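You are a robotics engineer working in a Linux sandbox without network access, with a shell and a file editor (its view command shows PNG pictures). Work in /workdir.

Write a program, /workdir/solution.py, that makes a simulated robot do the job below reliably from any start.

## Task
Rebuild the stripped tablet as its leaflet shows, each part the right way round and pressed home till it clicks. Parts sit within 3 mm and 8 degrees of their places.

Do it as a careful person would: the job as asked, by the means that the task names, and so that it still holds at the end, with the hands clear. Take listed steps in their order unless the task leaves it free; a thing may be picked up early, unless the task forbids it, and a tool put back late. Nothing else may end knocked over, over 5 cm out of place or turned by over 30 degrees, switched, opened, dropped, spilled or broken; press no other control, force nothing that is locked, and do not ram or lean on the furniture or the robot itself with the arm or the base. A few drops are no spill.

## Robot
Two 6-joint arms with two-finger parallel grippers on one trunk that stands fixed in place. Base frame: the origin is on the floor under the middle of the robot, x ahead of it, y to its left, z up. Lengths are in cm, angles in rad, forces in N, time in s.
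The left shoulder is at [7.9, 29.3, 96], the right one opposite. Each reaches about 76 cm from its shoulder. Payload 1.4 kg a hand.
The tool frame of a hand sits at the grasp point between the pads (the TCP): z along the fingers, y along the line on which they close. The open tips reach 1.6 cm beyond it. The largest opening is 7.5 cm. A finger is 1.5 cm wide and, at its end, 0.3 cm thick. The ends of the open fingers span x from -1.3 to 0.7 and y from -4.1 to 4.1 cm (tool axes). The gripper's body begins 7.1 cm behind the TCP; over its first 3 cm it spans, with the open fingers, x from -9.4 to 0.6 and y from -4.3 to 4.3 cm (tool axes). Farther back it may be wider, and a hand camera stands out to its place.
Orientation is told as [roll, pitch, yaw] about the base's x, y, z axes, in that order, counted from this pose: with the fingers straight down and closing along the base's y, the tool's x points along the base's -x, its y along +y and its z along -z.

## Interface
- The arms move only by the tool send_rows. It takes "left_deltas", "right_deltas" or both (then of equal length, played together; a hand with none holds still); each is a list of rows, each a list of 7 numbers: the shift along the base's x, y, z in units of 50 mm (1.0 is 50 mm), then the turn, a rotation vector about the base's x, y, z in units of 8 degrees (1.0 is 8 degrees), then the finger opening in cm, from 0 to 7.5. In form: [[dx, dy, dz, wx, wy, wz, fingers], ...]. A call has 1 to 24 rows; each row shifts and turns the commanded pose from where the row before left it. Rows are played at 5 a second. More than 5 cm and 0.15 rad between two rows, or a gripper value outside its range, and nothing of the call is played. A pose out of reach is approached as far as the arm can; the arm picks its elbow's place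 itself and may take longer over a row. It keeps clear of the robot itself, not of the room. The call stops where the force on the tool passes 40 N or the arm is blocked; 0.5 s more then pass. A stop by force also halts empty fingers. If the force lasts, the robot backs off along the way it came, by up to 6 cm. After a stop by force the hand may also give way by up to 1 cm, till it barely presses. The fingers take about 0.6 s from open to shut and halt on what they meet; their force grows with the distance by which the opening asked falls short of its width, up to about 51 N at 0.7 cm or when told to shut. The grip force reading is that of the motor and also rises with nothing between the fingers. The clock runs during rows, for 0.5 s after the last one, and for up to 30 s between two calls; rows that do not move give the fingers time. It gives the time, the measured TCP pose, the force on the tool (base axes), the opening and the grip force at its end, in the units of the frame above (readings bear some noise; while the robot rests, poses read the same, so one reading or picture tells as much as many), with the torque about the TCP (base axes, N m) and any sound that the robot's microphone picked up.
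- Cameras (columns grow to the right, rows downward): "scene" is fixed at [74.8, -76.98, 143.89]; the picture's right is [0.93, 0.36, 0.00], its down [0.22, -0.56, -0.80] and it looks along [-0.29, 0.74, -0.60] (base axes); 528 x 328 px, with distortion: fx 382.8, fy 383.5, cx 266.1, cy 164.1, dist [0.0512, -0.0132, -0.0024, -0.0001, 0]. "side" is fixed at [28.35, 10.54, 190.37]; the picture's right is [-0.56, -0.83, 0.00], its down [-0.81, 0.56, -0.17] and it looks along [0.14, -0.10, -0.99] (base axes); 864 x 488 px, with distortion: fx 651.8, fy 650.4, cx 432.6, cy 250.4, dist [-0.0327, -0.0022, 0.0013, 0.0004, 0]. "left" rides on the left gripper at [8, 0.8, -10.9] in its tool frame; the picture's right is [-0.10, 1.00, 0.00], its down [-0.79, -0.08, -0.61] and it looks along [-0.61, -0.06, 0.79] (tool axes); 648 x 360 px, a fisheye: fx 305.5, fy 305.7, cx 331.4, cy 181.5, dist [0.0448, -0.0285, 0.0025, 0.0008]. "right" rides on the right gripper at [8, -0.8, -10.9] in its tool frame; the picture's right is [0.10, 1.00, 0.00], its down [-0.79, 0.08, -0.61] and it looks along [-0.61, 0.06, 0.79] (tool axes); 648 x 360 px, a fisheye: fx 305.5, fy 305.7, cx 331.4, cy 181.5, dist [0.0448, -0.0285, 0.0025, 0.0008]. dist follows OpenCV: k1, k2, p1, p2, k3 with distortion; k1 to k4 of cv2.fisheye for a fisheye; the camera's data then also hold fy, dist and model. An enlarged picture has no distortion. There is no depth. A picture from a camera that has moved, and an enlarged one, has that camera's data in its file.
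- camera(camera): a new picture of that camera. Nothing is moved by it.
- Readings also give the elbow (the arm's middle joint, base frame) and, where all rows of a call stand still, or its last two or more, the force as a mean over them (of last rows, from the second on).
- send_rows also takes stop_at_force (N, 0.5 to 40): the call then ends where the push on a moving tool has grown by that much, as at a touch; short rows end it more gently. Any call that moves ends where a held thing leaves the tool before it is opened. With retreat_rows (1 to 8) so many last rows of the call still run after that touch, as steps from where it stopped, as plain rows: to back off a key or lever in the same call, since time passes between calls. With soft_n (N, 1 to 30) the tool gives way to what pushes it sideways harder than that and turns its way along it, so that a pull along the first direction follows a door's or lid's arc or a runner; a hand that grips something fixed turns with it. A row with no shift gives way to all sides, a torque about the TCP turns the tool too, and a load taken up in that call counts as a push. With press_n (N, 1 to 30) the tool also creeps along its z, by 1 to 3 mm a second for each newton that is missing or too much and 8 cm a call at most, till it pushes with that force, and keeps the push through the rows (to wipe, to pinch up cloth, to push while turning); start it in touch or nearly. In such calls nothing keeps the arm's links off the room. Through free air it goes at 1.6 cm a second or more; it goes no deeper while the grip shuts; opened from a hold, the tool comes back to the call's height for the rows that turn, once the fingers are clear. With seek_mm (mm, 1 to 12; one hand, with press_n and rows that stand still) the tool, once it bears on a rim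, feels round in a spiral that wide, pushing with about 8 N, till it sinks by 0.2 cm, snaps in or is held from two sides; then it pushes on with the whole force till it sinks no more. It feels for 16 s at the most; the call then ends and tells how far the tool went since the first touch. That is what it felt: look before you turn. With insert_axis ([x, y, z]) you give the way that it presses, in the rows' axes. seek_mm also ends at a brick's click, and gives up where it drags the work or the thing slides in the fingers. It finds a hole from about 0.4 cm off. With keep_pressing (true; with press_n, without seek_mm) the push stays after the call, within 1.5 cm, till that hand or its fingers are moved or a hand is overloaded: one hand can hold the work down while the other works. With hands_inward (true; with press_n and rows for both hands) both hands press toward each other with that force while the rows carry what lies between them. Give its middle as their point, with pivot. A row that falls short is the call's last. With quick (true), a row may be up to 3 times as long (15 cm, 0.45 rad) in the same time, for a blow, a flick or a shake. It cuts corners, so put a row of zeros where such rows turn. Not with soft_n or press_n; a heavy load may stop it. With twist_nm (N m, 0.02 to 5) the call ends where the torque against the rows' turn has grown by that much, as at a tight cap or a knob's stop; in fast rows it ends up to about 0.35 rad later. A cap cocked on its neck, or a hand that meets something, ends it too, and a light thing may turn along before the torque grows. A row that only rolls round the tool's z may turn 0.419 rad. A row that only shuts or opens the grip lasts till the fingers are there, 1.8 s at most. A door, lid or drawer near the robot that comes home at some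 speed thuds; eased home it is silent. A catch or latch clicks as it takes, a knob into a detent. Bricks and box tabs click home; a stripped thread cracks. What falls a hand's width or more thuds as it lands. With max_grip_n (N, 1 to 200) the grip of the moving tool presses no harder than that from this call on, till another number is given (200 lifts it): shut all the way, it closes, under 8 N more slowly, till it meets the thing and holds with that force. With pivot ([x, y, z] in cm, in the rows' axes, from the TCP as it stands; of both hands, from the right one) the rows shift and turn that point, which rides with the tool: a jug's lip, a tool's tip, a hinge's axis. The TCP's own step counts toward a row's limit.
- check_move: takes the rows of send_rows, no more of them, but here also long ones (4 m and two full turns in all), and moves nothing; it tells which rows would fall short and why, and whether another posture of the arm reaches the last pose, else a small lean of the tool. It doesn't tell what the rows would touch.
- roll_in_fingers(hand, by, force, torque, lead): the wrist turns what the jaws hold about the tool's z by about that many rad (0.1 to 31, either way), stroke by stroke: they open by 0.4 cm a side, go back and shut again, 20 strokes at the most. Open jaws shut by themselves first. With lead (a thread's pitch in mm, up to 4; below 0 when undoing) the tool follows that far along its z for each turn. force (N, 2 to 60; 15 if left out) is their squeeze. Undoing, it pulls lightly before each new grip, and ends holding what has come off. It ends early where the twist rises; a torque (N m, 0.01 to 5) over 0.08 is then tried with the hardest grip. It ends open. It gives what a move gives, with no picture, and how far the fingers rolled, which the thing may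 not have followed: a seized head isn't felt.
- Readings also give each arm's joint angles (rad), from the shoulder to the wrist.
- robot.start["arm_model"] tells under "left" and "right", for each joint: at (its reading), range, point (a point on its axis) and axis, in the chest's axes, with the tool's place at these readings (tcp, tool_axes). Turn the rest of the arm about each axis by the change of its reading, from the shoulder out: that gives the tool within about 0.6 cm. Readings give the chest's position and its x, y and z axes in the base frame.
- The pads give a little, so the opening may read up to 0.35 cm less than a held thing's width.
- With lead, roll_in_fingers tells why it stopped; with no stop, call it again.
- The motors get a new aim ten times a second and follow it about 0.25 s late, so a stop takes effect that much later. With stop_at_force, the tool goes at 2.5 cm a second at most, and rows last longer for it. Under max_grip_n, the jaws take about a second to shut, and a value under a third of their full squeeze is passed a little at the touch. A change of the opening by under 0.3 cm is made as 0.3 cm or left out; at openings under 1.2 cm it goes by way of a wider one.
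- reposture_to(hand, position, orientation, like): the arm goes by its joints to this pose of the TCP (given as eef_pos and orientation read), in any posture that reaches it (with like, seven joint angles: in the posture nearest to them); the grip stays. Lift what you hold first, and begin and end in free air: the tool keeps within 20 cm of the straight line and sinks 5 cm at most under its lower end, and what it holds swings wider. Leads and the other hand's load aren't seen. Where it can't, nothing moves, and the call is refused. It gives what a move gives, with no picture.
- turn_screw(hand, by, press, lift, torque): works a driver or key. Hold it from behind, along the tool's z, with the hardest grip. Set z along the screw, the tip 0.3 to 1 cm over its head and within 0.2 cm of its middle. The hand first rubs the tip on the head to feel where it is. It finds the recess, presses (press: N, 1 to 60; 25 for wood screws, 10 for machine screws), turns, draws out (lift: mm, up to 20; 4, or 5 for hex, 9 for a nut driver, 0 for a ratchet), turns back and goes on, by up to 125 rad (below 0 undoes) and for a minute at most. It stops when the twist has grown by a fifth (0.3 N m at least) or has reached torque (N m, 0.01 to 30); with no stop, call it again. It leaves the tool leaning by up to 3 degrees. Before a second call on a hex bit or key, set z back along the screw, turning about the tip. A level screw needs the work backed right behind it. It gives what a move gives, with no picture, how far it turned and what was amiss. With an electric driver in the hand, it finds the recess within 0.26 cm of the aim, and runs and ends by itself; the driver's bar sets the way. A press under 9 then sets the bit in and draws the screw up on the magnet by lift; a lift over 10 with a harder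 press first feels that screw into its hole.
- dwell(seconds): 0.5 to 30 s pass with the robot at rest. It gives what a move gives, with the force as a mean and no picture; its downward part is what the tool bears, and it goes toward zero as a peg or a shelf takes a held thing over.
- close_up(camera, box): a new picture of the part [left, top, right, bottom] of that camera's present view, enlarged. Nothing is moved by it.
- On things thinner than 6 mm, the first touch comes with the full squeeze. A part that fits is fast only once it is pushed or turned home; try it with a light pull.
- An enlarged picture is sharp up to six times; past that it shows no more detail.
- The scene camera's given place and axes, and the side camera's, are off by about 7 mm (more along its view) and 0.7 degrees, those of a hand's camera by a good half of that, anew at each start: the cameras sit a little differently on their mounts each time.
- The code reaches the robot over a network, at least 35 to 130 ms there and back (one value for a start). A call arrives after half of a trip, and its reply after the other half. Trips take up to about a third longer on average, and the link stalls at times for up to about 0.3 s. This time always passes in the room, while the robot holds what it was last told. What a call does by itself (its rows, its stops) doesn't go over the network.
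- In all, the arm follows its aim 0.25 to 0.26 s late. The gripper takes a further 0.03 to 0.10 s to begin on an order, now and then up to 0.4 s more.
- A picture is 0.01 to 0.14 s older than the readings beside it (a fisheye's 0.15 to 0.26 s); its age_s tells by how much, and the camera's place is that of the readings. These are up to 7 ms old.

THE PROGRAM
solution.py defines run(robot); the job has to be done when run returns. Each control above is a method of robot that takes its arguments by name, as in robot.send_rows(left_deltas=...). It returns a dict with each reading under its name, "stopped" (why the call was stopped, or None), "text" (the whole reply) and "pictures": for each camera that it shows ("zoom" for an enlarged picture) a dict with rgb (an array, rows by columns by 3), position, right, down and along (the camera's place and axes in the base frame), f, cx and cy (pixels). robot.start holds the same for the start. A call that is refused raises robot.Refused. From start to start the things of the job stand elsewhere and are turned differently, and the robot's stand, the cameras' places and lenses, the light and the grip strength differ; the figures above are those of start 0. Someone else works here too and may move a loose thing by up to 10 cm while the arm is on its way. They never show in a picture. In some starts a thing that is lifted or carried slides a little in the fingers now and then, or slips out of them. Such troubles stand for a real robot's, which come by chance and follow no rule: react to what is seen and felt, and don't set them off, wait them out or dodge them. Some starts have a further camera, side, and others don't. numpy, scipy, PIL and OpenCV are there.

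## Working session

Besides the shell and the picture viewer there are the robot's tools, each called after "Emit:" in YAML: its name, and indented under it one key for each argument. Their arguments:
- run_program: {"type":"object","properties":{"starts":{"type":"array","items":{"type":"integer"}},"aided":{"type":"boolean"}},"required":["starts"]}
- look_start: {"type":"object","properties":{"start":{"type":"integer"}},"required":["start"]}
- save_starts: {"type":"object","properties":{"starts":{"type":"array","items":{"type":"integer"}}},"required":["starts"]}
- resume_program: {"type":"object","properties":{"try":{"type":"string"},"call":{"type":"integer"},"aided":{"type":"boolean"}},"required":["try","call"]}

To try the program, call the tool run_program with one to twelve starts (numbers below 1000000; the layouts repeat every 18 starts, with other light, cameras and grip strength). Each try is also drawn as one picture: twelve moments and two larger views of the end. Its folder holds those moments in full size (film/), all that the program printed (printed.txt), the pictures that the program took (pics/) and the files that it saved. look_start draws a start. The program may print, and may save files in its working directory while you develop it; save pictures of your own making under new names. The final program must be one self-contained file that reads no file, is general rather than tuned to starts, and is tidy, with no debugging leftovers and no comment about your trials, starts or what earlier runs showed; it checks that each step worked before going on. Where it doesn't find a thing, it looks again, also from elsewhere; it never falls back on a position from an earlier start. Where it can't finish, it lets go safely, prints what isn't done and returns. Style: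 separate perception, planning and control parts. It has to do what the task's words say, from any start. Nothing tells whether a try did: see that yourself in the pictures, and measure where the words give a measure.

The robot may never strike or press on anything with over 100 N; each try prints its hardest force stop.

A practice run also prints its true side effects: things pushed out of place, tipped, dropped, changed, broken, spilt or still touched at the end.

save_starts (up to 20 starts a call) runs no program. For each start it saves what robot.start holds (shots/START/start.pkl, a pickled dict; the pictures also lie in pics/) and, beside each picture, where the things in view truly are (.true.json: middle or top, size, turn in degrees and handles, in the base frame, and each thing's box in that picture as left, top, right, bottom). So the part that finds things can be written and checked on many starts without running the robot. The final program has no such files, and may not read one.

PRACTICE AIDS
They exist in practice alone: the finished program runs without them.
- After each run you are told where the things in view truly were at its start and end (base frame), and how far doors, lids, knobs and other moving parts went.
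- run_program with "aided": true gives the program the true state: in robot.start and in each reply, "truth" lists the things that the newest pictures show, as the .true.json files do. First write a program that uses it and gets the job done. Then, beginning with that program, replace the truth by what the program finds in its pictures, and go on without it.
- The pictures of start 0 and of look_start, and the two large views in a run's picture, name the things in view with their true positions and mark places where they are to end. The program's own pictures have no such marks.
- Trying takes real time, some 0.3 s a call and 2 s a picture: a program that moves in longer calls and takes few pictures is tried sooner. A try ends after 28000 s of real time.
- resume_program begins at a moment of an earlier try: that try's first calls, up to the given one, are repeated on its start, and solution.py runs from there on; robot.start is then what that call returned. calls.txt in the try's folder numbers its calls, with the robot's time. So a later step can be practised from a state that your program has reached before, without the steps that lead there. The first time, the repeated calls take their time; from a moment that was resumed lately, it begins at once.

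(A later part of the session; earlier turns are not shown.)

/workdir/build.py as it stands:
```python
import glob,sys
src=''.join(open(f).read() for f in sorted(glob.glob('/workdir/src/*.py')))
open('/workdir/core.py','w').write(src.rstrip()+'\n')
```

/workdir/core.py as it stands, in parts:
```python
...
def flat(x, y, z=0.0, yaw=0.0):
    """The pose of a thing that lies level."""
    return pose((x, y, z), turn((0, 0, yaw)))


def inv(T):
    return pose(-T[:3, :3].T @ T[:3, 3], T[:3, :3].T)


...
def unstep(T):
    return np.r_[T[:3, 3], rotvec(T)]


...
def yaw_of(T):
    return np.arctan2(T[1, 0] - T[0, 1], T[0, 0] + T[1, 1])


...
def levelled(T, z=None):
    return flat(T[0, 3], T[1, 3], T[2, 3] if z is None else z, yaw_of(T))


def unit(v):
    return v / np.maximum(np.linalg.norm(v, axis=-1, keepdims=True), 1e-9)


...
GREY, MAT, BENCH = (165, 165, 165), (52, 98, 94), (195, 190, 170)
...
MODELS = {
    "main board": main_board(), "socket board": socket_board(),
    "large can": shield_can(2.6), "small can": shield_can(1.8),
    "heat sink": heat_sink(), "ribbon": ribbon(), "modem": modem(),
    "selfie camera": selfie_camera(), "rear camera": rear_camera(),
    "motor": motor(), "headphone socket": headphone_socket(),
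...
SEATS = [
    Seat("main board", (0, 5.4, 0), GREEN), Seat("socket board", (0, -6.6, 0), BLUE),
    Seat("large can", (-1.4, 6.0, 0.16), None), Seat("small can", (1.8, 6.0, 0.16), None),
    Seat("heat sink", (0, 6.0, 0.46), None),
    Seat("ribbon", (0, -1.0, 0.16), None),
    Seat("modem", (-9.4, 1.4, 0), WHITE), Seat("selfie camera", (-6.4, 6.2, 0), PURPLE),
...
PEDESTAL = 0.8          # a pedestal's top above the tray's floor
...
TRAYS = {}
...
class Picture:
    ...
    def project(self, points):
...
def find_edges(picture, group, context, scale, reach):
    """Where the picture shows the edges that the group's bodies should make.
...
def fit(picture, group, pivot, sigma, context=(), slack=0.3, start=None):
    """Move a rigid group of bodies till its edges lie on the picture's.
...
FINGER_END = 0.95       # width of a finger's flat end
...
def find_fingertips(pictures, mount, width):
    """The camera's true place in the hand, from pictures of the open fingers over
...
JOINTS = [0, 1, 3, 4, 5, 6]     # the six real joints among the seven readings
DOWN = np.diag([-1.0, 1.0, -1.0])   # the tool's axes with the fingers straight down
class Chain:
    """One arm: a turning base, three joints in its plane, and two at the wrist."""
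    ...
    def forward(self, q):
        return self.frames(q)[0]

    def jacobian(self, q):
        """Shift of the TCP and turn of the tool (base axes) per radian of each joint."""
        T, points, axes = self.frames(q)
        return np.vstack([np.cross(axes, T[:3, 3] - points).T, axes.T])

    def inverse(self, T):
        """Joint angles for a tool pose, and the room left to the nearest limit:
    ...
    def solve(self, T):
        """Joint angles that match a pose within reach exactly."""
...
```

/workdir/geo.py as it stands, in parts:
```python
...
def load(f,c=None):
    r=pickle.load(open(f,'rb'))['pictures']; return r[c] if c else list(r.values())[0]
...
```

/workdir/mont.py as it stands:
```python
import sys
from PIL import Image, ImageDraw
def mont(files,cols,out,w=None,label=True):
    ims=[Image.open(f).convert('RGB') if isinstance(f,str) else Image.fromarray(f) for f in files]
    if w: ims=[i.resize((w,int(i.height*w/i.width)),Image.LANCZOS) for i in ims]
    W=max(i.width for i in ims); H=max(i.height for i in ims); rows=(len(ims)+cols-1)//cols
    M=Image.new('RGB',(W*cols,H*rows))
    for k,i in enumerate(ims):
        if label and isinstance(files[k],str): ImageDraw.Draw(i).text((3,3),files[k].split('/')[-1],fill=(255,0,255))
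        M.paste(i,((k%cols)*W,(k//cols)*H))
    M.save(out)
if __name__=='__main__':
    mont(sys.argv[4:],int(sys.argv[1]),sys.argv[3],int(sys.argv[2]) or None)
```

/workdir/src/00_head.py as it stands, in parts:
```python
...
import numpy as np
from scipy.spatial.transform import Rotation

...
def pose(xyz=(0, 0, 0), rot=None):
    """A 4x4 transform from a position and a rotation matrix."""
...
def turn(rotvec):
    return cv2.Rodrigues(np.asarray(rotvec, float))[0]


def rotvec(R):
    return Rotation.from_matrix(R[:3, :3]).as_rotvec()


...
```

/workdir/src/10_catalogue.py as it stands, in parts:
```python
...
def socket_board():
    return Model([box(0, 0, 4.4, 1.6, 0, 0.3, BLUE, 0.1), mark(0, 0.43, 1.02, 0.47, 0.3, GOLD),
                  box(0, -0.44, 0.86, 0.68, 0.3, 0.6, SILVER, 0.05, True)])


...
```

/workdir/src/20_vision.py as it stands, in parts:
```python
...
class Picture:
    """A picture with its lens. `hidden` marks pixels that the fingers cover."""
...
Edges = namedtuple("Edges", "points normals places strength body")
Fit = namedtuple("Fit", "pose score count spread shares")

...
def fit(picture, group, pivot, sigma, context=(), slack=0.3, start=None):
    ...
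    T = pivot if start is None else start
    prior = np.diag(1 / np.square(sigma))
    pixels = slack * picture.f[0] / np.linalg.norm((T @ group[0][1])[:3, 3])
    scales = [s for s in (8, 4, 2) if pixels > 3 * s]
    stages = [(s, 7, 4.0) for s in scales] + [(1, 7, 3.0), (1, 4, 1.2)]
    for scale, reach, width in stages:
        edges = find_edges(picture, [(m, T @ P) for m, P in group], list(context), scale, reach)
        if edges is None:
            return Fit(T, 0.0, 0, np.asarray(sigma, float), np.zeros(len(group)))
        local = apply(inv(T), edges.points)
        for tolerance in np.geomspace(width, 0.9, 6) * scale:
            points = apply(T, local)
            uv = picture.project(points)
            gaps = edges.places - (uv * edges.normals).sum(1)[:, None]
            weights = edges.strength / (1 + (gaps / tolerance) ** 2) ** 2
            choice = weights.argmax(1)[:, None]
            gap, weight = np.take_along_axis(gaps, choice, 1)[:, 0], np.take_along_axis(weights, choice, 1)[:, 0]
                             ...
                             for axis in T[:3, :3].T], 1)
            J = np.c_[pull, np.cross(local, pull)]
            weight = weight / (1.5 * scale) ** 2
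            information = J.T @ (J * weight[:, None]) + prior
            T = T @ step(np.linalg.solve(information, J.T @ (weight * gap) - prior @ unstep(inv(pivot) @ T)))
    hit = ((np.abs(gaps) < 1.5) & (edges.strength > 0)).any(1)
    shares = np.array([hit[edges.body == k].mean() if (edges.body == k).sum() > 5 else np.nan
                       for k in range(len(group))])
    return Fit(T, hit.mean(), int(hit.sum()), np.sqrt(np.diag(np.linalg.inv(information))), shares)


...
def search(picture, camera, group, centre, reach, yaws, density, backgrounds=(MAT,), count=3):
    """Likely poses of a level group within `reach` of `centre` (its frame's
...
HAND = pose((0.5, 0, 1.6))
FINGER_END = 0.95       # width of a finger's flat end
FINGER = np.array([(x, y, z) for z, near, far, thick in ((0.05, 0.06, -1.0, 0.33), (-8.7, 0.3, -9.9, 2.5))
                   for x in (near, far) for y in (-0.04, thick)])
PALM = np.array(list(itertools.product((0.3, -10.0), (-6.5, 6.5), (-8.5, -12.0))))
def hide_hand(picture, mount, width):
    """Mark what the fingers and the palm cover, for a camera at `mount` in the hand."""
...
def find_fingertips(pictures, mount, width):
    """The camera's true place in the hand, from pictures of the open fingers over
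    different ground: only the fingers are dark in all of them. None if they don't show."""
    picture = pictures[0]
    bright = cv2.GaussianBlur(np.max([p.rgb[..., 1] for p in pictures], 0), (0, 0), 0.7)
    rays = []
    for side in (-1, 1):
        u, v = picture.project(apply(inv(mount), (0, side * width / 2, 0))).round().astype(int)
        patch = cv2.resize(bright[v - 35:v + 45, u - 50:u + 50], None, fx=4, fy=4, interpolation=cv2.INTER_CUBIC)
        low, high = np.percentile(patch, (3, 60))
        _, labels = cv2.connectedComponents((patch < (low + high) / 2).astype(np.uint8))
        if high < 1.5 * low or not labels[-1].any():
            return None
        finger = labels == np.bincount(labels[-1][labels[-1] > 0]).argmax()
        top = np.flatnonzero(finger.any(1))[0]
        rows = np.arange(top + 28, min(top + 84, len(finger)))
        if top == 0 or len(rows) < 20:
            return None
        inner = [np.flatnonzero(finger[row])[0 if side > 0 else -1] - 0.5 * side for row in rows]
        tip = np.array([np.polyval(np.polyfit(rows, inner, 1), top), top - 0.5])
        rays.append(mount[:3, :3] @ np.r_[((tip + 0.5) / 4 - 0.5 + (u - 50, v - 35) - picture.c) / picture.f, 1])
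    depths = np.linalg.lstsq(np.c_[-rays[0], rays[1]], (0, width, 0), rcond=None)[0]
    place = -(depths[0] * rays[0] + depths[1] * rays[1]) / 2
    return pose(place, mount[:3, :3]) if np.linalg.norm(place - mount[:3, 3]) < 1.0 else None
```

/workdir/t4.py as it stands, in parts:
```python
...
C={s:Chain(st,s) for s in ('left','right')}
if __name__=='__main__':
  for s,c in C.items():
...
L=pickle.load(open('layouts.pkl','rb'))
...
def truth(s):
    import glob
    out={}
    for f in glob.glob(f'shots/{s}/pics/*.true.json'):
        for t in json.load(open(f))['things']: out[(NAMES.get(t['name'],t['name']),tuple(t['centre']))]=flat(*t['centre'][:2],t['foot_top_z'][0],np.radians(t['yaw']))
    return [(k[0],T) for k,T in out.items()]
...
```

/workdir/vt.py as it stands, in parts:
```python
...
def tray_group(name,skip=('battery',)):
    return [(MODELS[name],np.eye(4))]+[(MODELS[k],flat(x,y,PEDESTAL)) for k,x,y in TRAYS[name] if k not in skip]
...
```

View /workdir/v/a.png

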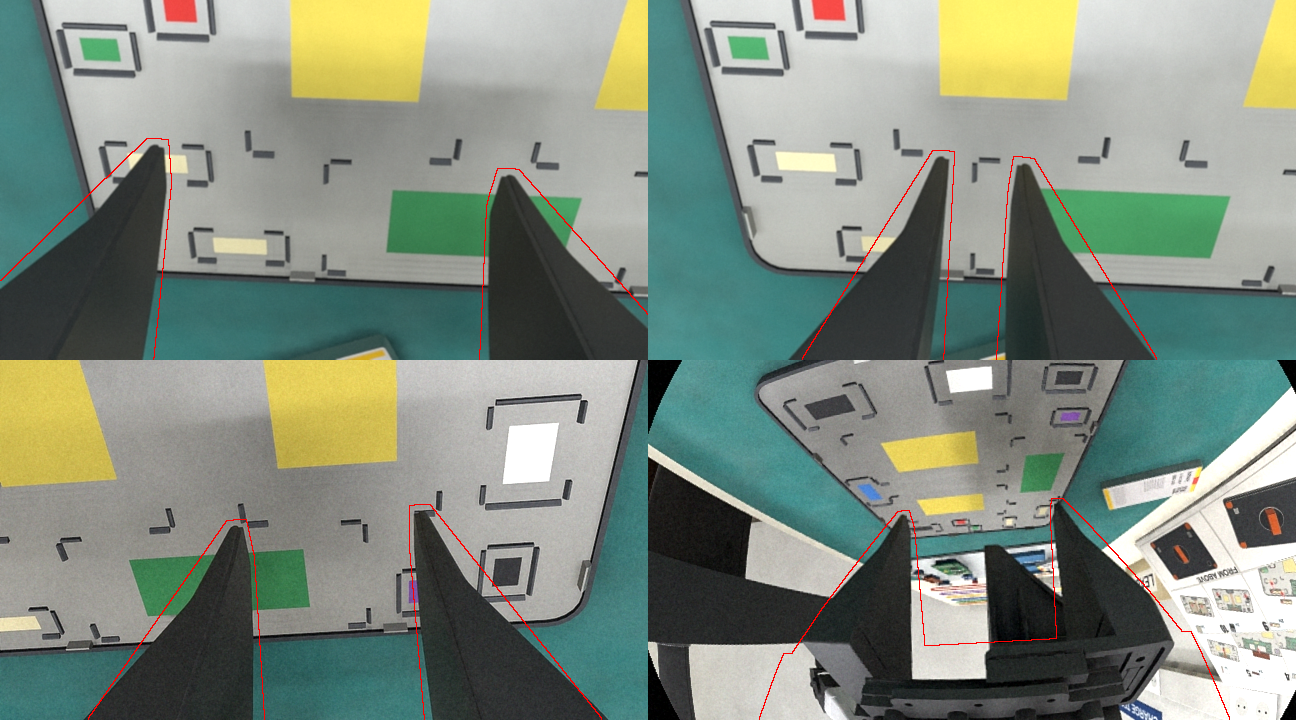

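```bash
cd /workdir
cat > t7.py <<'E'
from vt import *
from t4 import truth,C
Lg=[l for l in pickle.load(open('runs/008_start10/log.pkl','rb')) if l['tag'] and l['tag'][1]=='press']
tau=np.array([C['right'].jacobian(l['q']).T@(l['F']*[.01,.01,.01,1,1,1]) for l in Lg]); e=np.array([l['aim']-l['q'] for l in Lg])
print('kp',[np.polyfit(e[:,j],-tau[:,j],1).round(2) for j in range(6)])
for s in range(18):
    st=pickle.load(open(f'shots/{s}/start.pkl','rb')); T=truth(s); row=[]
    for cam in ('side','scene'):
        pic=Picture(st['pictures'][cam]); t=time.time()
        for name,kind,c in (('large tray','main board',(45,-20)),('small tray','rear camera',(40,35))):
            k,x,y=[t for t in TRAYS[name] if t[0]==kind][0]; Ws=[P@flat(-x,-y,-PEDESTAL) for k,P in T if k==kind]
            g=tray_group(name); cands=search(pic,pic.told,g,np.r_[c,74.6],28,np.radians(np.arange(-135,-44,5)),2,count=2)
            f=fit(pic,g,inv(pic.told)@cands[0][1],(2,2,.3,.01,.01,.1),slack=1.); W=pic.told@f.pose
            row.append('%s %.2f/%.2f f%.2f e%.1f'%(name[0],cands[0][0],cands[1][0],f.score,np.linalg.norm((W-Ws[0])[:2,3]) if Ws else -1))
        g=[(MODELS['battery'],np.eye(4))]; cands=search(pic,pic.told,g,np.r_[48,0,74.7],40,np.radians(np.arange(-180,180,10)),3,backgrounds=(MAT,),count=4)
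        B=[P for k,P in T if k=='battery']
        row.append('b '+' '.join('%.2f%s'%(sc,'*' if any(np.linalg.norm((P-W)[:2,3])<3 for P in B) else '') for sc,W in cands)+' %.0fs|'%(time.time()-t))
    print(s,*row,flush=True)
E
python t7.py
```

```text
kp [array([1.5835e+02, 1.1000e-01]), array([86.21, -0.49]), array([75.63, -0.08]), array([ 6.39, -0.05]), array([17.95,  0.08]), array([11.6 ,  0.04])]
0 l 0.71/0.25 f0.88 e1.3 s 0.93/0.37 f0.98 e1.1 b 0.74 0.68 0.61 0.60 2s| l 0.68/0.30 f0.79 e0.6 s 0.84/0.43 f0.79 e1.2 b 0.73 0.69 0.57 0.55* 1s|
1 l 0.67/0.31 f0.75 e0.4 s 0.81/0.47 f0.93 e0.5 b 0.71* 0.68 0.64* 0.60 1s| l 0.76/0.34 f0.84 e0.7 s 0.74/0.46 f0.82 e0.4 b 0.76 0.71* 0.68 0.65* 1s|
2 l 0.76/0.31 f0.93 e0.6 s 0.87/0.37 f0.92 e0.7 b 0.89 0.83* 0.80 0.75* 1s| l 0.80/0.37 f0.90 e1.7 s 0.84/0.44 f0.83 e3.0 b 0.90 0.84 0.82* 0.76* 1s|
3 l 0.77/0.31 f0.81 e0.6 s 0.86/0.38 f0.94 e0.4 b 0.89 0.80 0.71* 0.61* 1s| l 0.76/0.29 f0.91 e0.5 s 0.87/0.35 f0.85 e0.8 b 0.77 0.71 0.63* 0.58 1s|
4 l 0.78/0.28 f0.90 e0.2 s 0.90/0.38 f0.82 e0.3 b 0.65* 0.57* 0.55 0.52 1s| l 0.78/0.32 f0.88 e0.7 s 0.86/0.43 f0.79 e0.6 b 0.56 0.54 0.53 0.51* 1s|
5 l 0.70/0.33 f0.86 e1.3 s 0.90/0.39 f0.95 e1.0 b 0.88* 0.79* 0.59 0.58 1s| l 0.75/0.32 f0.88 e1.2 s 0.89/0.45 f0.89 e2.3 b 0.83* 0.77* 0.58 0.57 1s|
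6 l 0.80/0.31 f0.92 e0.3 s 0.72/0.36 f0.89 e0.1 b 0.63 0.61 0.50 0.50 1s| l 0.60/0.34 f0.76 e0.8 s 0.77/0.33 f0.82 e0.5 b 0.59 0.59 0.57* 0.49 1s|
7 l 0.66/0.21 f0.79 e0.5 s 0.86/0.39 f0.89 e0.6 b 0.68* 0.62* 0.55 0.52 1s| l 0.75/0.25 f0.79 e3.8 s 0.86/0.47 f0.89 e1.9 b 0.63* 0.60* 0.59 0.51 1s|
8 l 0.70/0.26 f0.87 e0.8 s 0.74/0.36 f0.92 e0.9 b 0.77* 0.76 0.69 0.69* 1s| l 0.70/0.27 f0.74 e2.3 s 0.79/0.35 f0.92 e1.5 b 0.86* 0.81* 0.70 0.64 1s|
9 l 0.69/0.29 f0.78 e0.2 s 0.69/0.32 f0.85 e0.7 b 0.79* 0.70* 0.68 0.60 1s| l 0.85/0.34 f0.89 e0.8 s 0.79/0.38 f0.85 e0.9 b 0.87* 0.78* 0.67 0.63 1s|
10 l 0.64/0.27 f0.81 e0.5 s 0.68/0.40 f0.94 e0.5 b 0.82* 0.73* 0.72 0.66 1s| l 0.69/0.34 f0.85 e0.7 s 0.62/0.35 f0.75 e1.5 b 0.61 0.59 0.58 0.52 1s|
11 l 0.86/0.31 f0.89 e1.1 s 0.92/0.38 f0.93 e1.3 b 0.90* 0.82* 0.63 0.59 1s| l 0.85/0.36 f0.88 e1.4 s 0.61/0.30 f0.71 e1.9 b 0.77* 0.71* 0.59 0.58 1s|
12 l 0.74/0.26 f0.83 e0.6 s 0.56/0.39 f0.80 e0.5 b 0.79* 0.70* 0.63 0.63 1s| l 0.63/0.25 f0.82 e1.6 s 0.64/0.39 f0.79 e3.2 b 0.70* 0.65* 0.57 0.54 1s|
13 l 0.73/0.29 f0.83 e1.0 s 0.86/0.39 f0.87 e0.9 b 0.71* 0.64* 0.62 0.59 1s| l 0.74/0.28 f0.87 e0.5 s 0.90/0.36 f0.85 e1.1 b 0.72* 0.67* 0.55 0.55 1s|
14 l 0.43/0.21 f0.63 e0.2 s 0.92/0.35 f0.96 e0.3 b 0.65* 0.57 0.57 0.54 1s| l 0.69/0.27 f0.86 e3.1 s 0.91/0.41 f0.87 e2.1 b 0.72 0.64* 0.62 0.58 1s|
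15 l 0.75/0.26 f0.78 e0.4 s 0.64/0.40 f0.93 e0.4 b 0.82* 0.73* 0.70 0.62 1s| l 0.72/0.29 f0.82 e1.3 s 0.69/0.46 f0.87 e1.4 b 0.71* 0.67* 0.55 0.54 1s|
16 l 0.63/0.26 f0.75 e1.0 s 0.78/0.35 f0.96 e1.0 b 0.76* 0.70* 0.60 0.58 1s| l 0.57/0.22 f0.74 e1.7 s 0.80/0.38 f0.84 e1.2 b 0.64 0.58 0.57 0.50 1s|
17 l 0.68/0.28 f0.79 e0.3 s 0.63/0.33 f0.88 e0.3 b 0.80* 0.74* 0.58 0.53 1s| l 0.59/0.26 f0.82 e3.1 s 0.65/0.35 f0.85 e1.5 b 0.76 0.71 0.69 0.63 1s|
```

```bash
cd /workdir && python - <<'E'
import re
s=open('src/20_vision.py').read()
s=s.replace('Fit = namedtuple("Fit", "pose score count spread shares")','Fit = namedtuple("Fit", "pose score count covariance shares")')
s=s.replace("return Fit(T, 0.0, 0, np.asarray(sigma, float), np.zeros(len(group)))","return Fit(T, 0.0, 0, np.diag(np.square(sigma)), np.zeros(len(group)))")
s=s.replace("np.sqrt(np.diag(np.linalg.inv(information))), shares)","np.linalg.inv(information), shares)")
s=s.replace("""    place = -(depths[0] * rays[0] + depths[1] * rays[1]) / 2
""","""    place = -(depths[0] * rays[0] + depths[1] * rays[1]) / 2 - (0, 0, FINGER_ROUNDING)
""").replace("FINGER_END = 0.95       # width of a finger's flat end\n","FINGER_END = 0.95       # width of a finger's flat end\nFINGER_ROUNDING = 0.11  # how far that end lies beyond the outline that the camera sees\n")
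s+='''

class Anchor:
    """A frame that stays put: a first guess of its pose, and how far off that may be."""

    def __init__(self, guess, sigma=(1.5, 1.5, 0.02, 0.001, 0.001, 0.03)):
        self.pose, self.sigma = guess, np.array(sigma)


class Belief:
    """How far a hand truly lies from where its motors read it.

    A Gaussian process over the sightings of anchors: steady offsets of the joints,
    the hand and the base, a part that changes with posture, a part that drifts
    from look to look, and the error of each anchor's own guess."""

    JOINT, HAND, BASE = (0.01, 0.01, 0.015, 0.02, 0.02, 0.04), (0.4,) * 3 + (0.04,) * 3, (0.3,) * 3 + (0.005,) * 3
    POSTURE, DRIFT = np.repeat([0.3, 0.008], 3), np.repeat([0.08, 0.004], 3)
    MEMORY = 60

    def __init__(self, chain):
        self.chain, self.sightings, self.looks = chain, [], 0

    def _describe(self, q, anchor):
        hand = self.chain.forward(q) @ HAND
        steady = np.hstack([self.chain.jacobian(q) * self.JOINT,
                            np.kron(np.eye(2), hand[:3, :3]) * self.HAND, np.diag(self.BASE)])
        own = np.eye(6)
        own[:3, 3:] = np.cross(np.eye(3), hand[:3, 3] - anchor.pose[:3, 3]).T
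        return q, self.looks, anchor, steady, own * anchor.sigma

    def _kernel(self, these, those):
        (q, t, anchor, steady, own), (q2, t2, anchor2, steady2, own2) = zip(*these), zip(*those)
        apart = np.linalg.norm(np.array(q)[:, None] - np.array(q2), axis=2)
        later = np.abs(np.subtract.outer(t, t2))
        same = np.array([[a is b for b in anchor2] for a in anchor], float)
        return (np.vstack(steady) @ np.vstack(steady2).T
                + np.kron(same, np.ones((6, 6))) * (np.vstack(own) @ np.vstack(own2).T)
                + np.kron(np.exp(-apart ** 2 / 0.5), np.diag(self.POSTURE ** 2))
                + np.kron(np.exp(-later / 3 - apart / 0.4), np.diag(self.DRIFT ** 2)))

    def note(self, q, anchor, hand, covariance):
        """At the joint angles q the hand was seen at `hand`, taking the anchor's guess as true."""
        self.looks += 1
        read = self.chain.forward(q) @ HAND
        error = np.r_[hand[:3, 3] - read[:3, 3], rotvec(hand[:3, :3] @ read[:3, :3].T)]
        if len(self.sightings) >= self.MEMORY:
            angles = np.array([s[0][0] for s in self.sightings])
            apart = np.linalg.norm(angles[:, None] - angles, axis=2) + np.tril(np.full((len(angles),) * 2, 9.0))
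            del self.sightings[apart[:-10].min(1).argmin()]
        self.sightings.append((self._describe(q, anchor), error, covariance))
        inputs, errors, noises = zip(*self.sightings)
        self.weights = np.linalg.solve(self._kernel(inputs, inputs) + block_diag(*noises), np.concatenate(errors))

    def error(self, q, anchor):
        if not self.sightings:
            return np.zeros(6)
        return self._kernel([self._describe(q, anchor)], [s[0] for s in self.sightings]) @ self.weights

    def hand(self, q, anchor):
        error, read = self.error(q, anchor), self.chain.forward(q) @ HAND
        return pose(read[:3, 3] + error[:3], turn(error[3:]) @ read[:3, :3])

    def joints(self, hand, anchor):
        """The joint readings that put the hand at a pose."""
        q = self.chain.solve(hand @ inv(HAND))
        for _ in range(3):
            error = self.error(q, anchor)
            q = self.chain.solve(pose(hand[:3, 3] - error[:3], turn(-error[3:]) @ hand[:3, :3]) @ inv(HAND))
        return q
'''
open('src/20_vision.py','w').write(s)
h=open('src/00_head.py').read()
h=h.replace("from scipy.spatial","from scipy.linalg import block_diag\nfrom scipy.spatial")
open('src/00_head.py','w').write(h)
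E
cat > src/40_arm.py <<'E'


# ============================================================================
# Control
# ============================================================================

OPEN = 7.5
PLAY = np.array([0.009, 0.028, 0.015, 0.018, 0.019, 0.013])     # how far a sliding joint trails its aim
STIFFNESS = np.array([8000, 8000, 8000, 1000, 1000, 1000.0])    # N cm per radian
CLOSE_VIEW = [200, 10, 460, 200]                                # the fingertips and what lies round them


class Arm:
    """One arm, steered joint by joint so that each joint's friction can be made up for."""

    def __init__(self, robot, side):
        self.robot, self.side = robot, side
        self.chain = Chain(robot.start, side)
        self.belief = Belief(self.chain)
        self.read(robot.start)
        self.command, self.opening = self.tool, OPEN
        self.mount = inv(self.tool @ HAND) @ Picture(robot.start["pictures"][side]).told
        self.play = np.array([PLAY, PLAY])      # going up, going down
        self.kick = self.play + 0.012           # the pulse that moves a joint by about a milliradian
        self.heard = []

    # -- readings

    def read(self, reply):
        get = lambda name: np.array(reply[f"{self.side}_{name}"])
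        tool = pose(get("eef_pos"), Rotation.from_euler("xyz", get("orientation")).as_matrix() @ DOWN)
        q = get("joint angles")[JOINTS]
        now = self.chain.forward(q)
        error = np.r_[tool[:3, 3] - now[:3, 3], rotvec(tool[:3, :3] @ now[:3, :3].T)]
        scale = np.repeat([0.1, 1.0], 3)
        J = self.chain.jacobian(q) * scale[:, None]
        self.q = q + np.linalg.solve(J.T @ J + np.eye(6), J.T @ (error * scale))
        self.tool = self.chain.forward(self.q)
        self.width, self.force = float(get("width")), get("ft_force")
        self.stopped = reply["stopped"]

    def hand(self, anchor):
        return self.belief.hand(self.q, anchor)

    def camera(self, anchor):
        return self.hand(anchor) @ self.mount

    def picture(self, wide=False):
        reply = self.robot.camera(camera=self.side) if wide else self.robot.close_up(camera=self.side, box=CLOSE_VIEW)
        picture = Picture(reply["pictures"][self.side if wide else "zoom"])
        hide_hand(picture, self.mount, self.width)
        return picture

    # -- raw motion

    def send(self, aims, **options):
        """Play joint aims, one a row. False if the robot stopped short."""
        rows = []
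        for aim in aims:
            T = self.chain.forward(aim)
            shift, spin = T[:3, 3] - self.command[:3, 3], rotvec(T[:3, :3] @ self.command[:3, :3].T)
            count = int(max(np.linalg.norm(shift) / 4.9, np.linalg.norm(spin) / 0.147)) + 1
            rows += [(np.r_[shift / 5, np.degrees(spin) / 8] / count).tolist() + [self.opening]] * count
            self.command = T
        self.aim = aims[-1]
        for first in range(0, len(rows), 24):
            reply = self.robot.send_rows(**{f"{self.side}_deltas": rows[first:first + 24]}, **options)
            self.read(reply)
            self.listen(reply)
            if self.stopped:
                self.command, self.aim = self.tool, self.q
                return False
        return True

    def listen(self, reply):
        for line in reply["text"].splitlines():
            if "sound" in line or "click" in line or "heard" in line:
                self.heard.append(line)

    def reposture(self, T):
        """Go to a tool pose in one swing; this also tells where the command stands."""
        rpy = Rotation.from_matrix(T[:3, :3] @ DOWN).as_euler("xyz")
        self.read(self.robot.reposture_to(hand=self.side, position=T[:3, 3].tolist(), orientation=rpy.tolist()))
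        self.command, self.aim = T, self.chain.solve(T)

    def rest(self):
        """The aim at which no joint is urged either way."""
        return self.q + (self.play[0] - self.play[1]) / 2

    def lead(self, direction):
        """How far the aim must run ahead of joints that are to move that way."""
        return np.where(direction > 0, self.play[0], 0) - np.where(direction < 0, self.play[1], 0) \
            + np.where(direction == 0, (self.play[0] - self.play[1]) / 2, 0)

    def follow(self, path, free=True):
        """Move through joint angles, one a row, and come to rest at the last."""
        path = np.array([self.q, *path])
        direction, aims, run = np.zeros(6), [], np.zeros(6)
        for k in range(1, len(path)):
            ahead = path[min(k + 2, len(path) - 1)] - path[k - 1]
            turning = np.where(np.abs(ahead) > 0.003, np.sign(ahead), direction)
            run = np.where(turning == direction, run, 0) + np.abs(path[k] - path[k - 1])
            direction = turning
            aims.append(path[k] + self.lead(direction))
        if not self.send(aims + aims[-1:]):
            return False
        if free:
            lag = np.clip((self.aim - self.q) * direction, 0.3 * PLAY, 2.2 * PLAY)
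            for row, way in enumerate((1, -1)):
                self.play[row] += np.where((direction == way) & (run > 0.015), 0.35 * (lag - self.play[row]), 0)
        return True

    def line(self, start, end, pace):
        """Joint angles from start to end, eased, with the tool's height changing evenly."""
        A, B = self.chain.forward(start), self.chain.forward(end)
        length = max(np.linalg.norm(B[:3, 3] - A[:3, 3]) / pace, np.abs(end - start).max() / 0.11)
        path = []
        for share in np.linspace(0, 1, int(1.25 * length) + 3)[1:]:
            share = 0.5 * share + 0.25 * (1 - np.cos(np.pi * share))
            T = self.chain.forward(start + share * (end - start))
            T[2, 3] = A[2, 3] + share * (B[2, 3] - A[2, 3])
            path.append(self.chain.inverse(T)[0])
        return path[:-1] + [end]

    def glide(self, goal, pace=1.5):
        return self.follow(self.line(self.q, goal, pace))

    def raised(self, q, height):
        """The same pose with the tool at least that high."""
        T = self.chain.forward(q)
        T[2, 3] = max(T[2, 3], height)
        return self.chain.solve(T)

    def travel(self, goal, height):
        """Up, across with the tool at that height, and down to the goal."""
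        stations, path = [self.q, self.raised(self.q, height), self.raised(goal, height), goal], []
        for start, end, pace in zip(stations, stations[1:], (2.0, 4.0, 1.5)):
            if np.abs(end - start).max() > 0.002:
                path += self.line(start, end, pace)
        return self.follow(path) if path else True

    def pulse(self, steps):
        """Move stuck joints by a few milliradians with short pulses, learning how strong they must be."""
        moving, down = np.abs(steps) > 0.0006, (steps < 0).astype(int)
        counts = np.clip(np.round(np.abs(steps) / 0.003), 1, 3) * moving
        each = np.abs(steps) / np.maximum(counts, 1)
        size = self.kick[down, range(6)] + 2.5 * np.minimum(each - 0.001, 0.004)
        before, rest = self.q, self.rest()
        aims = [] if np.abs(self.aim - rest).max() < 0.008 else [rest]
        for k in range(int(counts.max())):
            aims += [np.where(counts > k, before + np.sign(steps) * size, rest), rest]
        self.send(aims)
        short = (np.abs(steps) - (self.q - before) * np.sign(steps)) / np.maximum(counts, 1)
        self.kick[down, range(6)] += moving * np.clip(1.5 * short, -0.005, 0.005)
        self.kick = np.clip(self.kick, 0.6 * PLAY, PLAY + 0.05)

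    def settle(self, goal, weights, tries=8):
        """Bring the joints so near the goal that `weights` times the error is shorter than one."""
        cost = np.diag(1 / np.array([0.006, 0.006, 0.003, 0.02, 0.02, 0.03]) ** 2)
        for _ in range(tries):
            error = weights @ (goal - self.q)
            if np.linalg.norm(error) < 1:
                return True
            steps = np.linalg.solve(9 * weights.T @ weights + cost, 9 * weights.T @ error)
            if np.abs(steps).max() > 0.02:
                self.glide(goal)
            else:
                self.pulse(steps)
        return np.linalg.norm(weights @ (goal - self.q)) < 1

    def fingers(self, opening, **options):
        self.opening = float(np.clip(opening, 0, OPEN))
        self.send([self.aim], **options)

    def pushing(self, q, force, point):
        """The aim that makes a point of the tool, blocked at the angles q, push straight down."""
        J, lever = self.chain.jacobian(q), point - self.chain.forward(q)[:3, 3]
        return q - force * (J[2] + np.cross(J[3:].T, lever)[:, 2]) / STIFFNESS
E
python build.py
```

```text
(no output)
```

```bash
cd /workdir && cat > src/25_scene.py <<'E'


class Thing:
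    """A model at a pose in an anchor's frame; while a hand holds it, in that hand's frame."""

    def __init__(self, kind, anchor, local=np.eye(4)):
        self.kind, self.model = kind, MODELS[kind]
        self.anchor, self.local = anchor, local
        self.holder = None

    @property
    def pose(self):
        return self.anchor.pose @ self.local


class Scene:
    """Everything found so far, kept up to date from the hands' pictures."""

    def __init__(self):
        self.things = []

    def add(self, kind, anchor, local=np.eye(4)):
        self.things.append(Thing(kind, anchor, local))
        return self.things[-1]

    def bodies(self, arm, camera, skip):
        """The known things but those to skip, in the camera's frame."""
        return [(t.model, inv(arm.mount) @ t.local if t.holder else inv(camera) @ t.pose)
                for t in self.things if t not in skip and (t.holder is arm or t.holder is None and t.anchor)]

    def sight(self, arm, picture, anchor, skip=(), slack=0.5):
        """Tell the arm where it is from the things that rest on an anchor. False if they don't show."""
        members = [t for t in self.things if t.anchor is anchor and not t.holder and t not in skip]
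        hand = arm.hand(anchor)
        camera = hand @ arm.mount
        pivot = flat(*hand[:3, 3])
        group = [(t.model, inv(pivot) @ t.pose) for t in members]
        context = self.bodies(arm, camera, members)
        sigma = (2, 2, 2, 0.1, 0.1, 0.1)
        best = fit(picture, group, inv(camera) @ pivot, sigma, context, slack)
        if best.score < 0.55:
            yaws = yaw_of(anchor.pose) + np.linspace(-0.16, 0.16, 5)
            level = [(t.model, t.local) for t in members]
            for _, T in search(picture, camera, level, anchor.pose[:3, 3], 5.0, yaws, 4, count=2):
                guess = inv(camera) @ T @ inv(anchor.pose) @ pivot
                result = fit(picture, group, guess, sigma, context, 0.9)
                result = fit(picture, group, guess, sigma, context, 0.3, result.pose)
                best = max(best, result, key=lambda r: r.score * r.count)
        TRACE("sight", arm, picture, [(m, best.pose @ P) for m, P in group], context, best)
        if best.score < 0.4 or best.count < 150:
            return False
        hand = pivot @ inv(best.pose) @ inv(arm.mount)
        arm.belief.note(arm.q, anchor, hand, best.covariance + np.diag(np.repeat([0.005, 0.0005], 3) ** 2))
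        return True

    def measure(self, arm, picture, thing, sigma, slack=0.4):
        """Fit one thing's pose, on its anchor or in the hand. The result's pose is the new local pose."""
        frame = inv(arm.mount) if thing.holder else inv(arm.camera(thing.anchor)) @ thing.anchor.pose
        context = self.bodies(arm, arm.camera(thing.anchor), [thing])
        result = fit(picture, [(thing.model, np.eye(4))], frame @ thing.local, sigma, context, slack)
        TRACE("measure " + thing.kind, arm, picture, [(thing.model, result.pose)], context, result)
        return result._replace(pose=inv(frame) @ result.pose)
E
cat >> src/00_head.py <<'E'


def TRACE(*args):
    pass
E
python build.py
cat > dev.py <<'E'
import core,pickle,time,os
from core import *
np.set_printoptions(precision=3,suppress=True,linewidth=170)
N=[0]; seen={}
def trace(tag,arm,picture,group,context,result):
    if not hasattr(picture,'n'):
        N[0]+=1; picture.n=N[0]
    key={id(m):k for k,m in MODELS.items()}
    os.makedirs('tr',exist_ok=True)
    f='tr/%04d.pkl'%picture.n
    if not os.path.exists(f):
        pickle.dump(dict(jpg=cv2.imencode('.jpg',picture.rgb.astype(np.uint8),[1,93,cv2.IMWRITE_JPEG_SAMPLING_FACTOR,cv2.IMWRITE_JPEG_SAMPLING_FACTOR_444])[1],f=picture.f,c=picture.c,lens=picture.lens,dist=picture.dist,told=picture.told,mount=arm.mount if arm else None,width=arm.width if arm else None,side=arm.side if arm else None,q=arm.q if arm else None),open(f,'wb'))
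    pickle.dump((tag,[(key[id(m)],T) for m,T in group],[(key[id(m)],T) for m,T in context],result.score),open(f,'ab'))
    print('   #%d %s %.2f %d'%(picture.n,tag,result.score,result.count),flush=True)
core.TRACE=trace
E
cat > show.py <<'E'
from vt import *
import sys
def loadtr(run,n):
    fh=open(f'{run}/tr/{n:04d}.pkl','rb'); d=pickle.load(fh); fits=[]
    while True:
        try: fits.append(pickle.load(fh))
        except EOFError: break
    T=d['told']; p=Picture(dict(rgb=cv2.imdecode(d['jpg'],1),f=d['f'][0],fy=d['f'][1],cx=d['c'][0],cy=d['c'][1],model=d['lens'],dist=d['dist'],position=T[:3,3],right=T[:3,0],down=T[:3,1],along=T[:3,2]))
    if d['mount'] is not None: hide_hand(p,d['mount'],d['width'])
    return p,d,fits
B=lambda g:[(MODELS[k],T) for k,T in g]
def draw(run,n,crop=None,up=1,plain=False):
    p,d,fits=loadtr(run,n); im=cv2.resize(p.rgb.astype(np.uint8),None,fx=up,fy=up,interpolation=cv2.INTER_CUBIC)
    for tag,g,c,s in ([] if plain else fits):
        e=find_edges(p,B(g),B(c),1,4) if g else None
        if e is None: continue
        uv=p.project(e.points); hit=((abs(e.places-(uv*e.normals).sum(1)[:,None])<1.5)&(e.strength>0)).any(1)
        for (u,v),h in zip(((uv+.5)*up-.5).round().astype(int),hit): im[v:v+2-h,u:u+2-h]=((0,255,0) if tag=='sight' else (0,255,255)) if h else (255,0,255)
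    if crop: im=im[crop[1]*up:crop[3]*up,crop[0]*up:crop[2]*up].copy()
    cv2.putText(im,f'#{n}',(3,14),0,.5,(255,255,0)); return im
if __name__=='__main__':
    run='runs/'+sys.argv[1]; mode=sys.argv[2]
    crop,up,cols,w={'f':(None,1,3,500),'F':(None,1,3,None),'c':((214,310,454,550),2,4,None),'m':((164,260,504,600),1,5,None)}[mode[0]]
    ims=[draw(run,int(n),crop,up,mode.endswith('p')) for n in sys.argv[3:]]
    mont(ims,min(cols,len(ims)),'v/a.png',w)
E
cat > solution.py <<'E'
import sys; sys.path.insert(0,'/workdir')
from dev import *
TIP={'main board':0,'socket board':0,'large can':.08,'small can':.08,'heat sink':.03,'ribbon':.1,'modem':.1}
def grip(kind,k,pitch):
    R=turn((0,0,k*np.pi/2)); back=-np.interp(np.degrees(pitch),[-20,0,10,20,35],[-.85,-.55,-.4,-.25,-.08])
    return pose(R@[-back,0,TIP.get(kind,.2)+FINGER_END*max(0,np.sin(-pitch))],R@turn((0,-pitch,0))@DOWN)
def up(T,h): return flat(0,0,h)@T
def weights(arm,q,point,sx,sy,sz,tilt,yaw,slide=False):
    J=arm.chain.jacobian(q); T=arm.chain.forward(q); P=J[:3]+np.cross(J[3:].T,point-T[:3,3]).T
    if slide: P=P-np.outer(np.r_[P[:2,1]/P[2,1],0],P[2])
    y=unit(T[:3,1]*[1,1,0]); x=np.cross(y,[0,0,1])
    return np.vstack([x@P/sx,y@P/sy,P[2]/sz,J[3]/tilt,J[4]/tilt,J[5]/yaw])
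def run(robot):
    S=Scene(); arms={s:Arm(robot,s) for s in('left','right')}
    pic=Picture(robot.start['pictures']['side']); A={}
    for name,c in (('shell',(45,5,74.55)),('large tray',(45,-20,74.6)),('small tray',(40,35,74.6))):
        g=[(MODELS[name],np.eye(4))]+[(MODELS[k],flat(x,y,PEDESTAL)) for k,x,y in TRAYS.get(name,[]) if k!='battery']
        T=search(pic,pic.told,g,np.array(c),28,np.radians(np.arange(-135,-44,5)),2)[0][1]
        A[name]=Anchor(levelled(pic.told@fit(pic,g,inv(pic.told)@T,(2,2,.3,.01,.01,.1),slack=1.).pose,c[2])); S.add(name,A[name])
        for k,x,y in TRAYS.get(name,[]):
            if k!='battery': S.add(k,A[name],flat(x,y,PEDESTAL))
    sh=A['shell']
    for s,sg in (('left',1),('right',-1)):
        a=arms[s]; a.reposture(a.tool); pics=[]
        for d in ((-3,4),(0,7),(2,3)):
            a.travel(a.belief.joints(pose(sh.pose[:3,3]+[d[0],d[1]*sg,7],DOWN),sh),86 if not pics else 0); pics.append(a.picture())
        m=find_fingertips(pics,a.mount,7.5); print(s,'mount',m[:3,3]-a.mount[:3,3]); a.mount=m
        S.sight(a,pics[-1],sh,slack=1.)
        a.travel(a.chain.solve(pose((30,35*sg,90),DOWN)),88)
    def report(a,tag):
        print(tag,'w %.2f'%a.width,'F',a.force,'lag',a.aim-a.q,a.heard,a.stopped,flush=True); a.heard=[]
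    def do(side,si,k,pitch,offset=(0,0)):
        a=arms[side]; seat=SEATS[si]; t=[t for t in S.things if t.kind==seat.kind and t.anchor is not sh][0]; an=t.anchor
        G=grip(t.kind,k,np.radians(pitch)); size=t.model.size[1-k%2]; a.opening=min(7.5,size+1.4); print('=====',t.kind,side,k,pitch,offset)
        a.travel(a.belief.joints(up(t.pose@G,3),an),82)
        for h in (3,0,0):
            p=a.picture(); S.sight(a,p,an,[t]); r=S.measure(a,p,t,(.5,.5,.002,.001,.001,.1)); print('part',unstep(inv(t.local)@r.pose)); t.local=r.pose
            print('hand err',unstep(inv(t.pose@G)@a.hand(an)))
            q=a.belief.joints(t.pose@G,an)
            if h: a.glide(q)
            else: print('settle',a.settle(q,weights(a,q,t.pose[:3,3],.1,.12,.04,.02,.02)),unstep(inv(t.pose@G)@a.hand(an)))
        a.fingers(0,max_grip_n=25); a.send([a.rest()]); report(a,'closed')
        p=a.picture(); S.sight(a,p,an,[t]); r=S.measure(a,p,t,(.3,.3,.01,.005,.005,.1)); print('part',unstep(inv(t.local)@r.pose)); t.local=r.pose
        t.local=inv(a.hand(an))@t.pose; t.holder=a; print('in hand',unstep(G@t.local))
        goal=sh.pose@flat(*seat.at)@flat(*offset)
        a.travel(a.belief.joints(up(goal,2.5)@inv(t.local),sh),81); t.anchor=sh
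        for i,h in enumerate((.9,.4,.4,.4,.4)):
            p=a.picture(); S.sight(a,p,sh); r=S.measure(a,p,t,(.1,.1,.02,.02,.02,.05),.2); print('slip',unstep(inv(t.local)@r.pose)); t.local=r.pose
            q=a.belief.joints(up(goal,.09)@inv(t.local),sh); J=a.chain.jacobian(q); q[1]+=(h-.09)/J[2,1]; rad=t.model.radius
            Wt=weights(a,q,goal[:3,3],.04,.04,.12,min(.03,.06/rad),min(.025,.04/rad),True); e=Wt@(q-a.q); print('off',e,unstep(inv(goal)@a.hand(sh)@t.local))
            if i>1 and np.linalg.norm(e)<1.3: break
            if i==0: a.glide(q)
            else: print('settle',a.settle(q,Wt))
        def where(tag):
            report(a,tag); p=a.picture(); S.sight(a,p,sh); r=S.measure(a,p,t,(.1,.1,.05,.05,.05,.05),.2); print('   slip',unstep(inv(t.local)@r.pose),'at',unstep(inv(sh.pose@flat(*seat.at))@a.hand(sh)@r.pose))
        rest=a.rest(); aim=rest.copy(); aim[1]=a.q[1]+a.play[0,1]; d=np.zeros(6); d[1]=-1.1/J[2,1]
        a.send([aim+d*s for s in(0,.25,.5,.75,1,1)]); where('touch'); q0=a.q.copy()
        for F in (8,14,20,28):
            f=a.pushing(q0,F,goal[:3,3]); f[1]+=a.play[0,1]; a0=a.aim
            a.send([a0+(f-a0)*s for s in(.33,.66,1,1)]); heard=bool(a.heard); where('press %d'%F)
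            if heard: break
        f=a.rest(); a0=a.aim; a.send([a0+(f-a0)*s for s in(.33,.66,1)])
        a.fingers(size+.6); t.local=flat(*seat.at); t.holder=None; report(a,'open')
        a.glide(a.belief.joints(up(goal@G,2.5),sh)); a.fingers(size+2)
        p=a.picture(); S.sight(a,p,sh,[t]); r=S.measure(a,p,t,(.5,.5,.02,.01,.01,.1)); print('FINAL',unstep(inv(t.local)@r.pose)); t.local=r.pose
    park=lambda s,sg: arms[s].travel(arms[s].chain.solve(pose((30,35*sg,90),DOWN)),84)
    do('right',0,0,20); do('right',1,0,0); park('right',-1)
    do('left',13,3,0); do('left',14,3,10,(.2,0))
E
cat >> t4.py <<'E'
E
python - <<'E'
import sys; sys.path.insert(0,'/workdir')
from t4 import *
S=levelled(L[10]['shell'],74.55); T=truth(10)
for i,seat in enumerate(SEATS[:-1]):
    P=[P for k,P in T if k==seat.kind][0]
    print(i,seat.kind,[(s,best(seat.kind,[P,S@flat(*seat.at)],s)) for s in C])
E
```

```text
0 main board [('left', (30, 0, 30, 0)), ('right', (20, 2, 20, 0))]
1 socket board [('left', (85, 0, 40, 15)), ('right', (0, 1, 0, 0))]
2 large can [('left', (10, 0, 10, 0)), ('right', (20, 1, 20, 0))]
3 small can [('left', (20, 0, 20, 0)), ('right', (20, 1, 20, 0))]
4 heat sink [('left', (40, 0, 40, 0)), ('right', (20, 1, 20, 0))]
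5 ribbon [('left', None), ('right', (0, 1, 0, 0))]
6 modem [('left', None), ('right', (35, 1, 35, 0))]
7 selfie camera [('left', (0, 1, 0, 0)), ('right', None)]
8 rear camera [('left', (0, 1, 0, 0)), ('right', None)]
9 motor [('left', None), ('right', (0, 1, 0, 0))]
10 headphone socket [('left', (0, 0, 0, 0)), ('right', None)]
11 antenna [('left', (0, 0, 0, 0)), ('right', (70, 2, 40, -10))]
12 antenna [('left', (0, 0, 0, 0)), ('right', (70, 2, 40, -10))]
13 speaker [('left', (0, 1, 0, 0)), ('right', None)]
14 speaker [('left', (0, 1, 0, 0)), ('right', None)]
15 battery [('left', (20, 1, 20, 0)), ('right', (30, 1, 30, 0))]
16 battery [('left', (20, 1, 20, 0)), ('right', (30, 1, 30, 0))]
```

```bash
cd /workdir && sed -i "s/do('right',0,0,20); do('right',1,0,0)/do('right',0,2,20); do('right',1,1,0)/; s/do('left',13,3,0); do('left',14,3,10,(.2,0))/do('left',13,1,0); do('left',14,1,10,(.2,0))/" solution.py && sed -i 's/box(0, 0, 4.4, 1.6, 0, 0.3, BLUE, 0.1), mark(0, 0.43, 1.02, 0.47, 0.3, GOLD)/box(0, 0, 4.4, 1.6, 0, 0.16, BLUE, 0.1), mark(0, 0.43, 1.02, 0.47, 0.16, GOLD)/; s/box(0, -0.44, 0.86, 0.68, 0.3, 0.6,/box(0, -0.44, 0.86, 0.68, 0.16, 0.55,/' src/10_catalogue.py && python build.py
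```

```text
(no output)
```

Emit:
run_program:
  starts: [10]

```text
start 10: the program ran to its end; ended at 415 s after 309 calls; force stops 0; side effects: none; picture: runs/010_start10/film.png
truly, at the start (base frame, cm): tablet main board middle [34.0, -19.3, 75.6], turned -82.0 degrees; tablet socket board middle [35.4, -29.0, 75.7], turned -82.0 degrees; large shield can middle [27.1, -16.8, 75.5], turned -82.0 degrees; small shield can middle [27.8, -22.0, 75.5], turned -82.0 degrees; copper heat sink middle [28.8, -28.6, 75.5], turned -82.0 degrees; tablet ribbon middle [46.3, -32.1, 75.6], turned -82.0 degrees; rear camera middle [23.2, 46.9, 75.8], turned -89.0 degrees; selfie camera middle [23.3, 42.7, 75.7], turned -89.0 degrees; modem middle [29.8, -35.4, 75.6], turned -82.0 degrees; headphone socket middle [23.3, 38.3, 75.7], turned -89.0 degrees; vibration motor middle [36.3, -34.8, 75.6], turned -82.0 degrees; antenna middle [23.4, 33.1, 75.7], turned -89.0 degrees; antenna middle [29.1, 34.8, 75.7], turned -89.0 degrees; tablet speaker middle [29.0, 45.2, 75.8], turned -89.0 degrees; tablet speaker middle [29.1, 40.2, 75.8], turned -89.0 degrees; tablet battery middle [54.2, 4.8, 74.5], turned -64.0 degrees
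truly, at the end (base frame, cm): tablet main board middle [43.2, 8.0, 74.8], turned -96.0 degrees; tablet socket board middle [29.9, 6.9, 74.5], turned -89.0 degrees; large shield can middle [27.1, -16.8, 75.5], turned -82.0 degrees; small shield can middle [27.8, -21.9, 75.5], turned -82.0 degrees; copper heat sink middle [28.8, -28.6, 75.5], turned -82.0 degrees; tablet ribbon middle [46.3, -32.1, 75.6], turned -82.0 degrees; rear camera middle [23.2, 46.9, 75.8], turned -89.0 degrees; selfie camera middle [23.3, 42.7, 75.7], turned -89.0 degrees; modem middle [29.8, -35.4, 75.6], turned -82.0 degrees; headphone socket middle [23.3, 38.3, 75.7], turned -89.0 degrees; vibration motor middle [36.3, -34.8, 75.6], turned -82.0 degrees; antenna middle [23.4, 33.1, 75.7], turned -89.0 degrees; antenna middle [29.1, 34.8, 75.7], turned -89.0 degrees; tablet speaker middle [33.8, 16.9, 74.9], turned -89.0 degrees; tablet speaker middle [33.5, -1.4, 75.0], turned -92.0 degrees; tablet battery middle [54.2, 4.8, 74.5], turned -64.0 degrees
0.02 ]
in hand [ 0.023 -0.012 -0.005 -0.001 -0.001 -0.018]
   #52 sight 0.55 965
   #52 measure speaker 0.96 242
slip [ 0.002 -0.003  0.002 -0.007 -0.001 -0.   ]
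off [ 43.115 -19.743 -15.088   0.101  -1.246  -0.025] [ 0.155 -0.731  2.682 -0.024 -0.017  0.   ]
   #53 sight 0.58 825
   #53 measure speaker 0.95 234
slip [ 0.004  0.    -0.    -0.    -0.003  0.001]
off [ 8.685  3.91  -6.072  0.572 -0.019 -0.167] [ 0.535  0.023  1.13   0.004 -0.023  0.003]
settle False
   #54 sight 0.61 786
   #54 measure speaker 0.92 246
slip [-0.002 -0.001  0.002 -0.     0.001  0.002]
off [-1.754 -5.555  1.38  -0.337 -0.108 -0.133] [-0.169  0.138  0.234  0.002  0.005  0.003]
settle False
   #55 sight 0.62 802
   #55 measure speaker 0.93 244
slip [-0.001 -0.002  0.002  0.     0.001  0.001]
off [ 1.105 -3.891 -0.064 -0.249 -0.224 -0.047] [-0.042  0.089  0.405 -0.001  0.002  0.001]
settle False
   #56 sight 0.63 808
   #56 measure speaker 0.93 247
slip [ 0.    -0.002  0.002 -0.    -0.     0.001]
off [ 5.521 -3.069 -0.137 -0.29  -0.417 -0.007] [-0.017 -0.079  0.41  -0.007  0.003  0.   ]
settle False
touch w 1.91 F [-1.   2.1  3.9] lag [-0.     0.032  0.001 -0.014  0.003 -0.007] [] None
   #57 sight 0.72 721
   #57 measure speaker 0.98 246
   slip [ 0.    -0.004  0.006  0.003 -0.     0.001] at [ 0.199 -0.203  0.11  -0.012  0.007 -0.   ]
press 8 w 1.91 F [-1.8  1.4  7.2] lag [-0.001  0.055  0.02  -0.011  0.01   0.   ] [] None
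   #58 sight 0.70 706
   #58 measure speaker 0.99 248
   slip [ 0.001 -0.004  0.006  0.003 -0.001  0.001] at [ 0.2   -0.203  0.109 -0.012  0.006 -0.   ]
press 14 w 1.91 F [-1.8  1.4 14.5] lag [-0.     0.082  0.036 -0.018  0.019  0.001] [] None
   #59 sight 0.69 686
   #59 measure speaker 0.95 246
   slip [ 0.005  0.002  0.014  0.023 -0.008  0.001] at [ 0.202 -0.206  0.074  0.006 -0.002  0.   ]
press 20 w 1.91 F [-2.5  1.  21.3] lag [-0.001  0.109  0.055 -0.03   0.025  0.001] [] None
   #60 sight 0.71 710
   #60 measure speaker 0.94 245
   slip [ 0.004  0.005  0.015  0.026 -0.008  0.001] at [ 0.201 -0.203  0.067  0.008  0.002  0.   ]
press 28 w 1.91 F [-0.6 -0.1 28.5] lag [-0.001  0.142  0.074 -0.047  0.036  0.002] [] None
   #61 sight 0.71 710
   #61 measure speaker 0.95 247
   slip [ 0.004  0.01   0.017  0.029 -0.01   0.002] at [ 0.199 -0.201  0.06   0.008  0.003  0.002]
open w 2.61 F [-0.7  0.  -0.3] lag [ 0.003  0.001  0.011 -0.014  0.009 -0.006] [] None
   #62 sight 0.65 1170
   #62 measure speaker 0.89 299
FINAL [-0.093 -0.251 -0.005 -0.022  0.001 -0.042]
```

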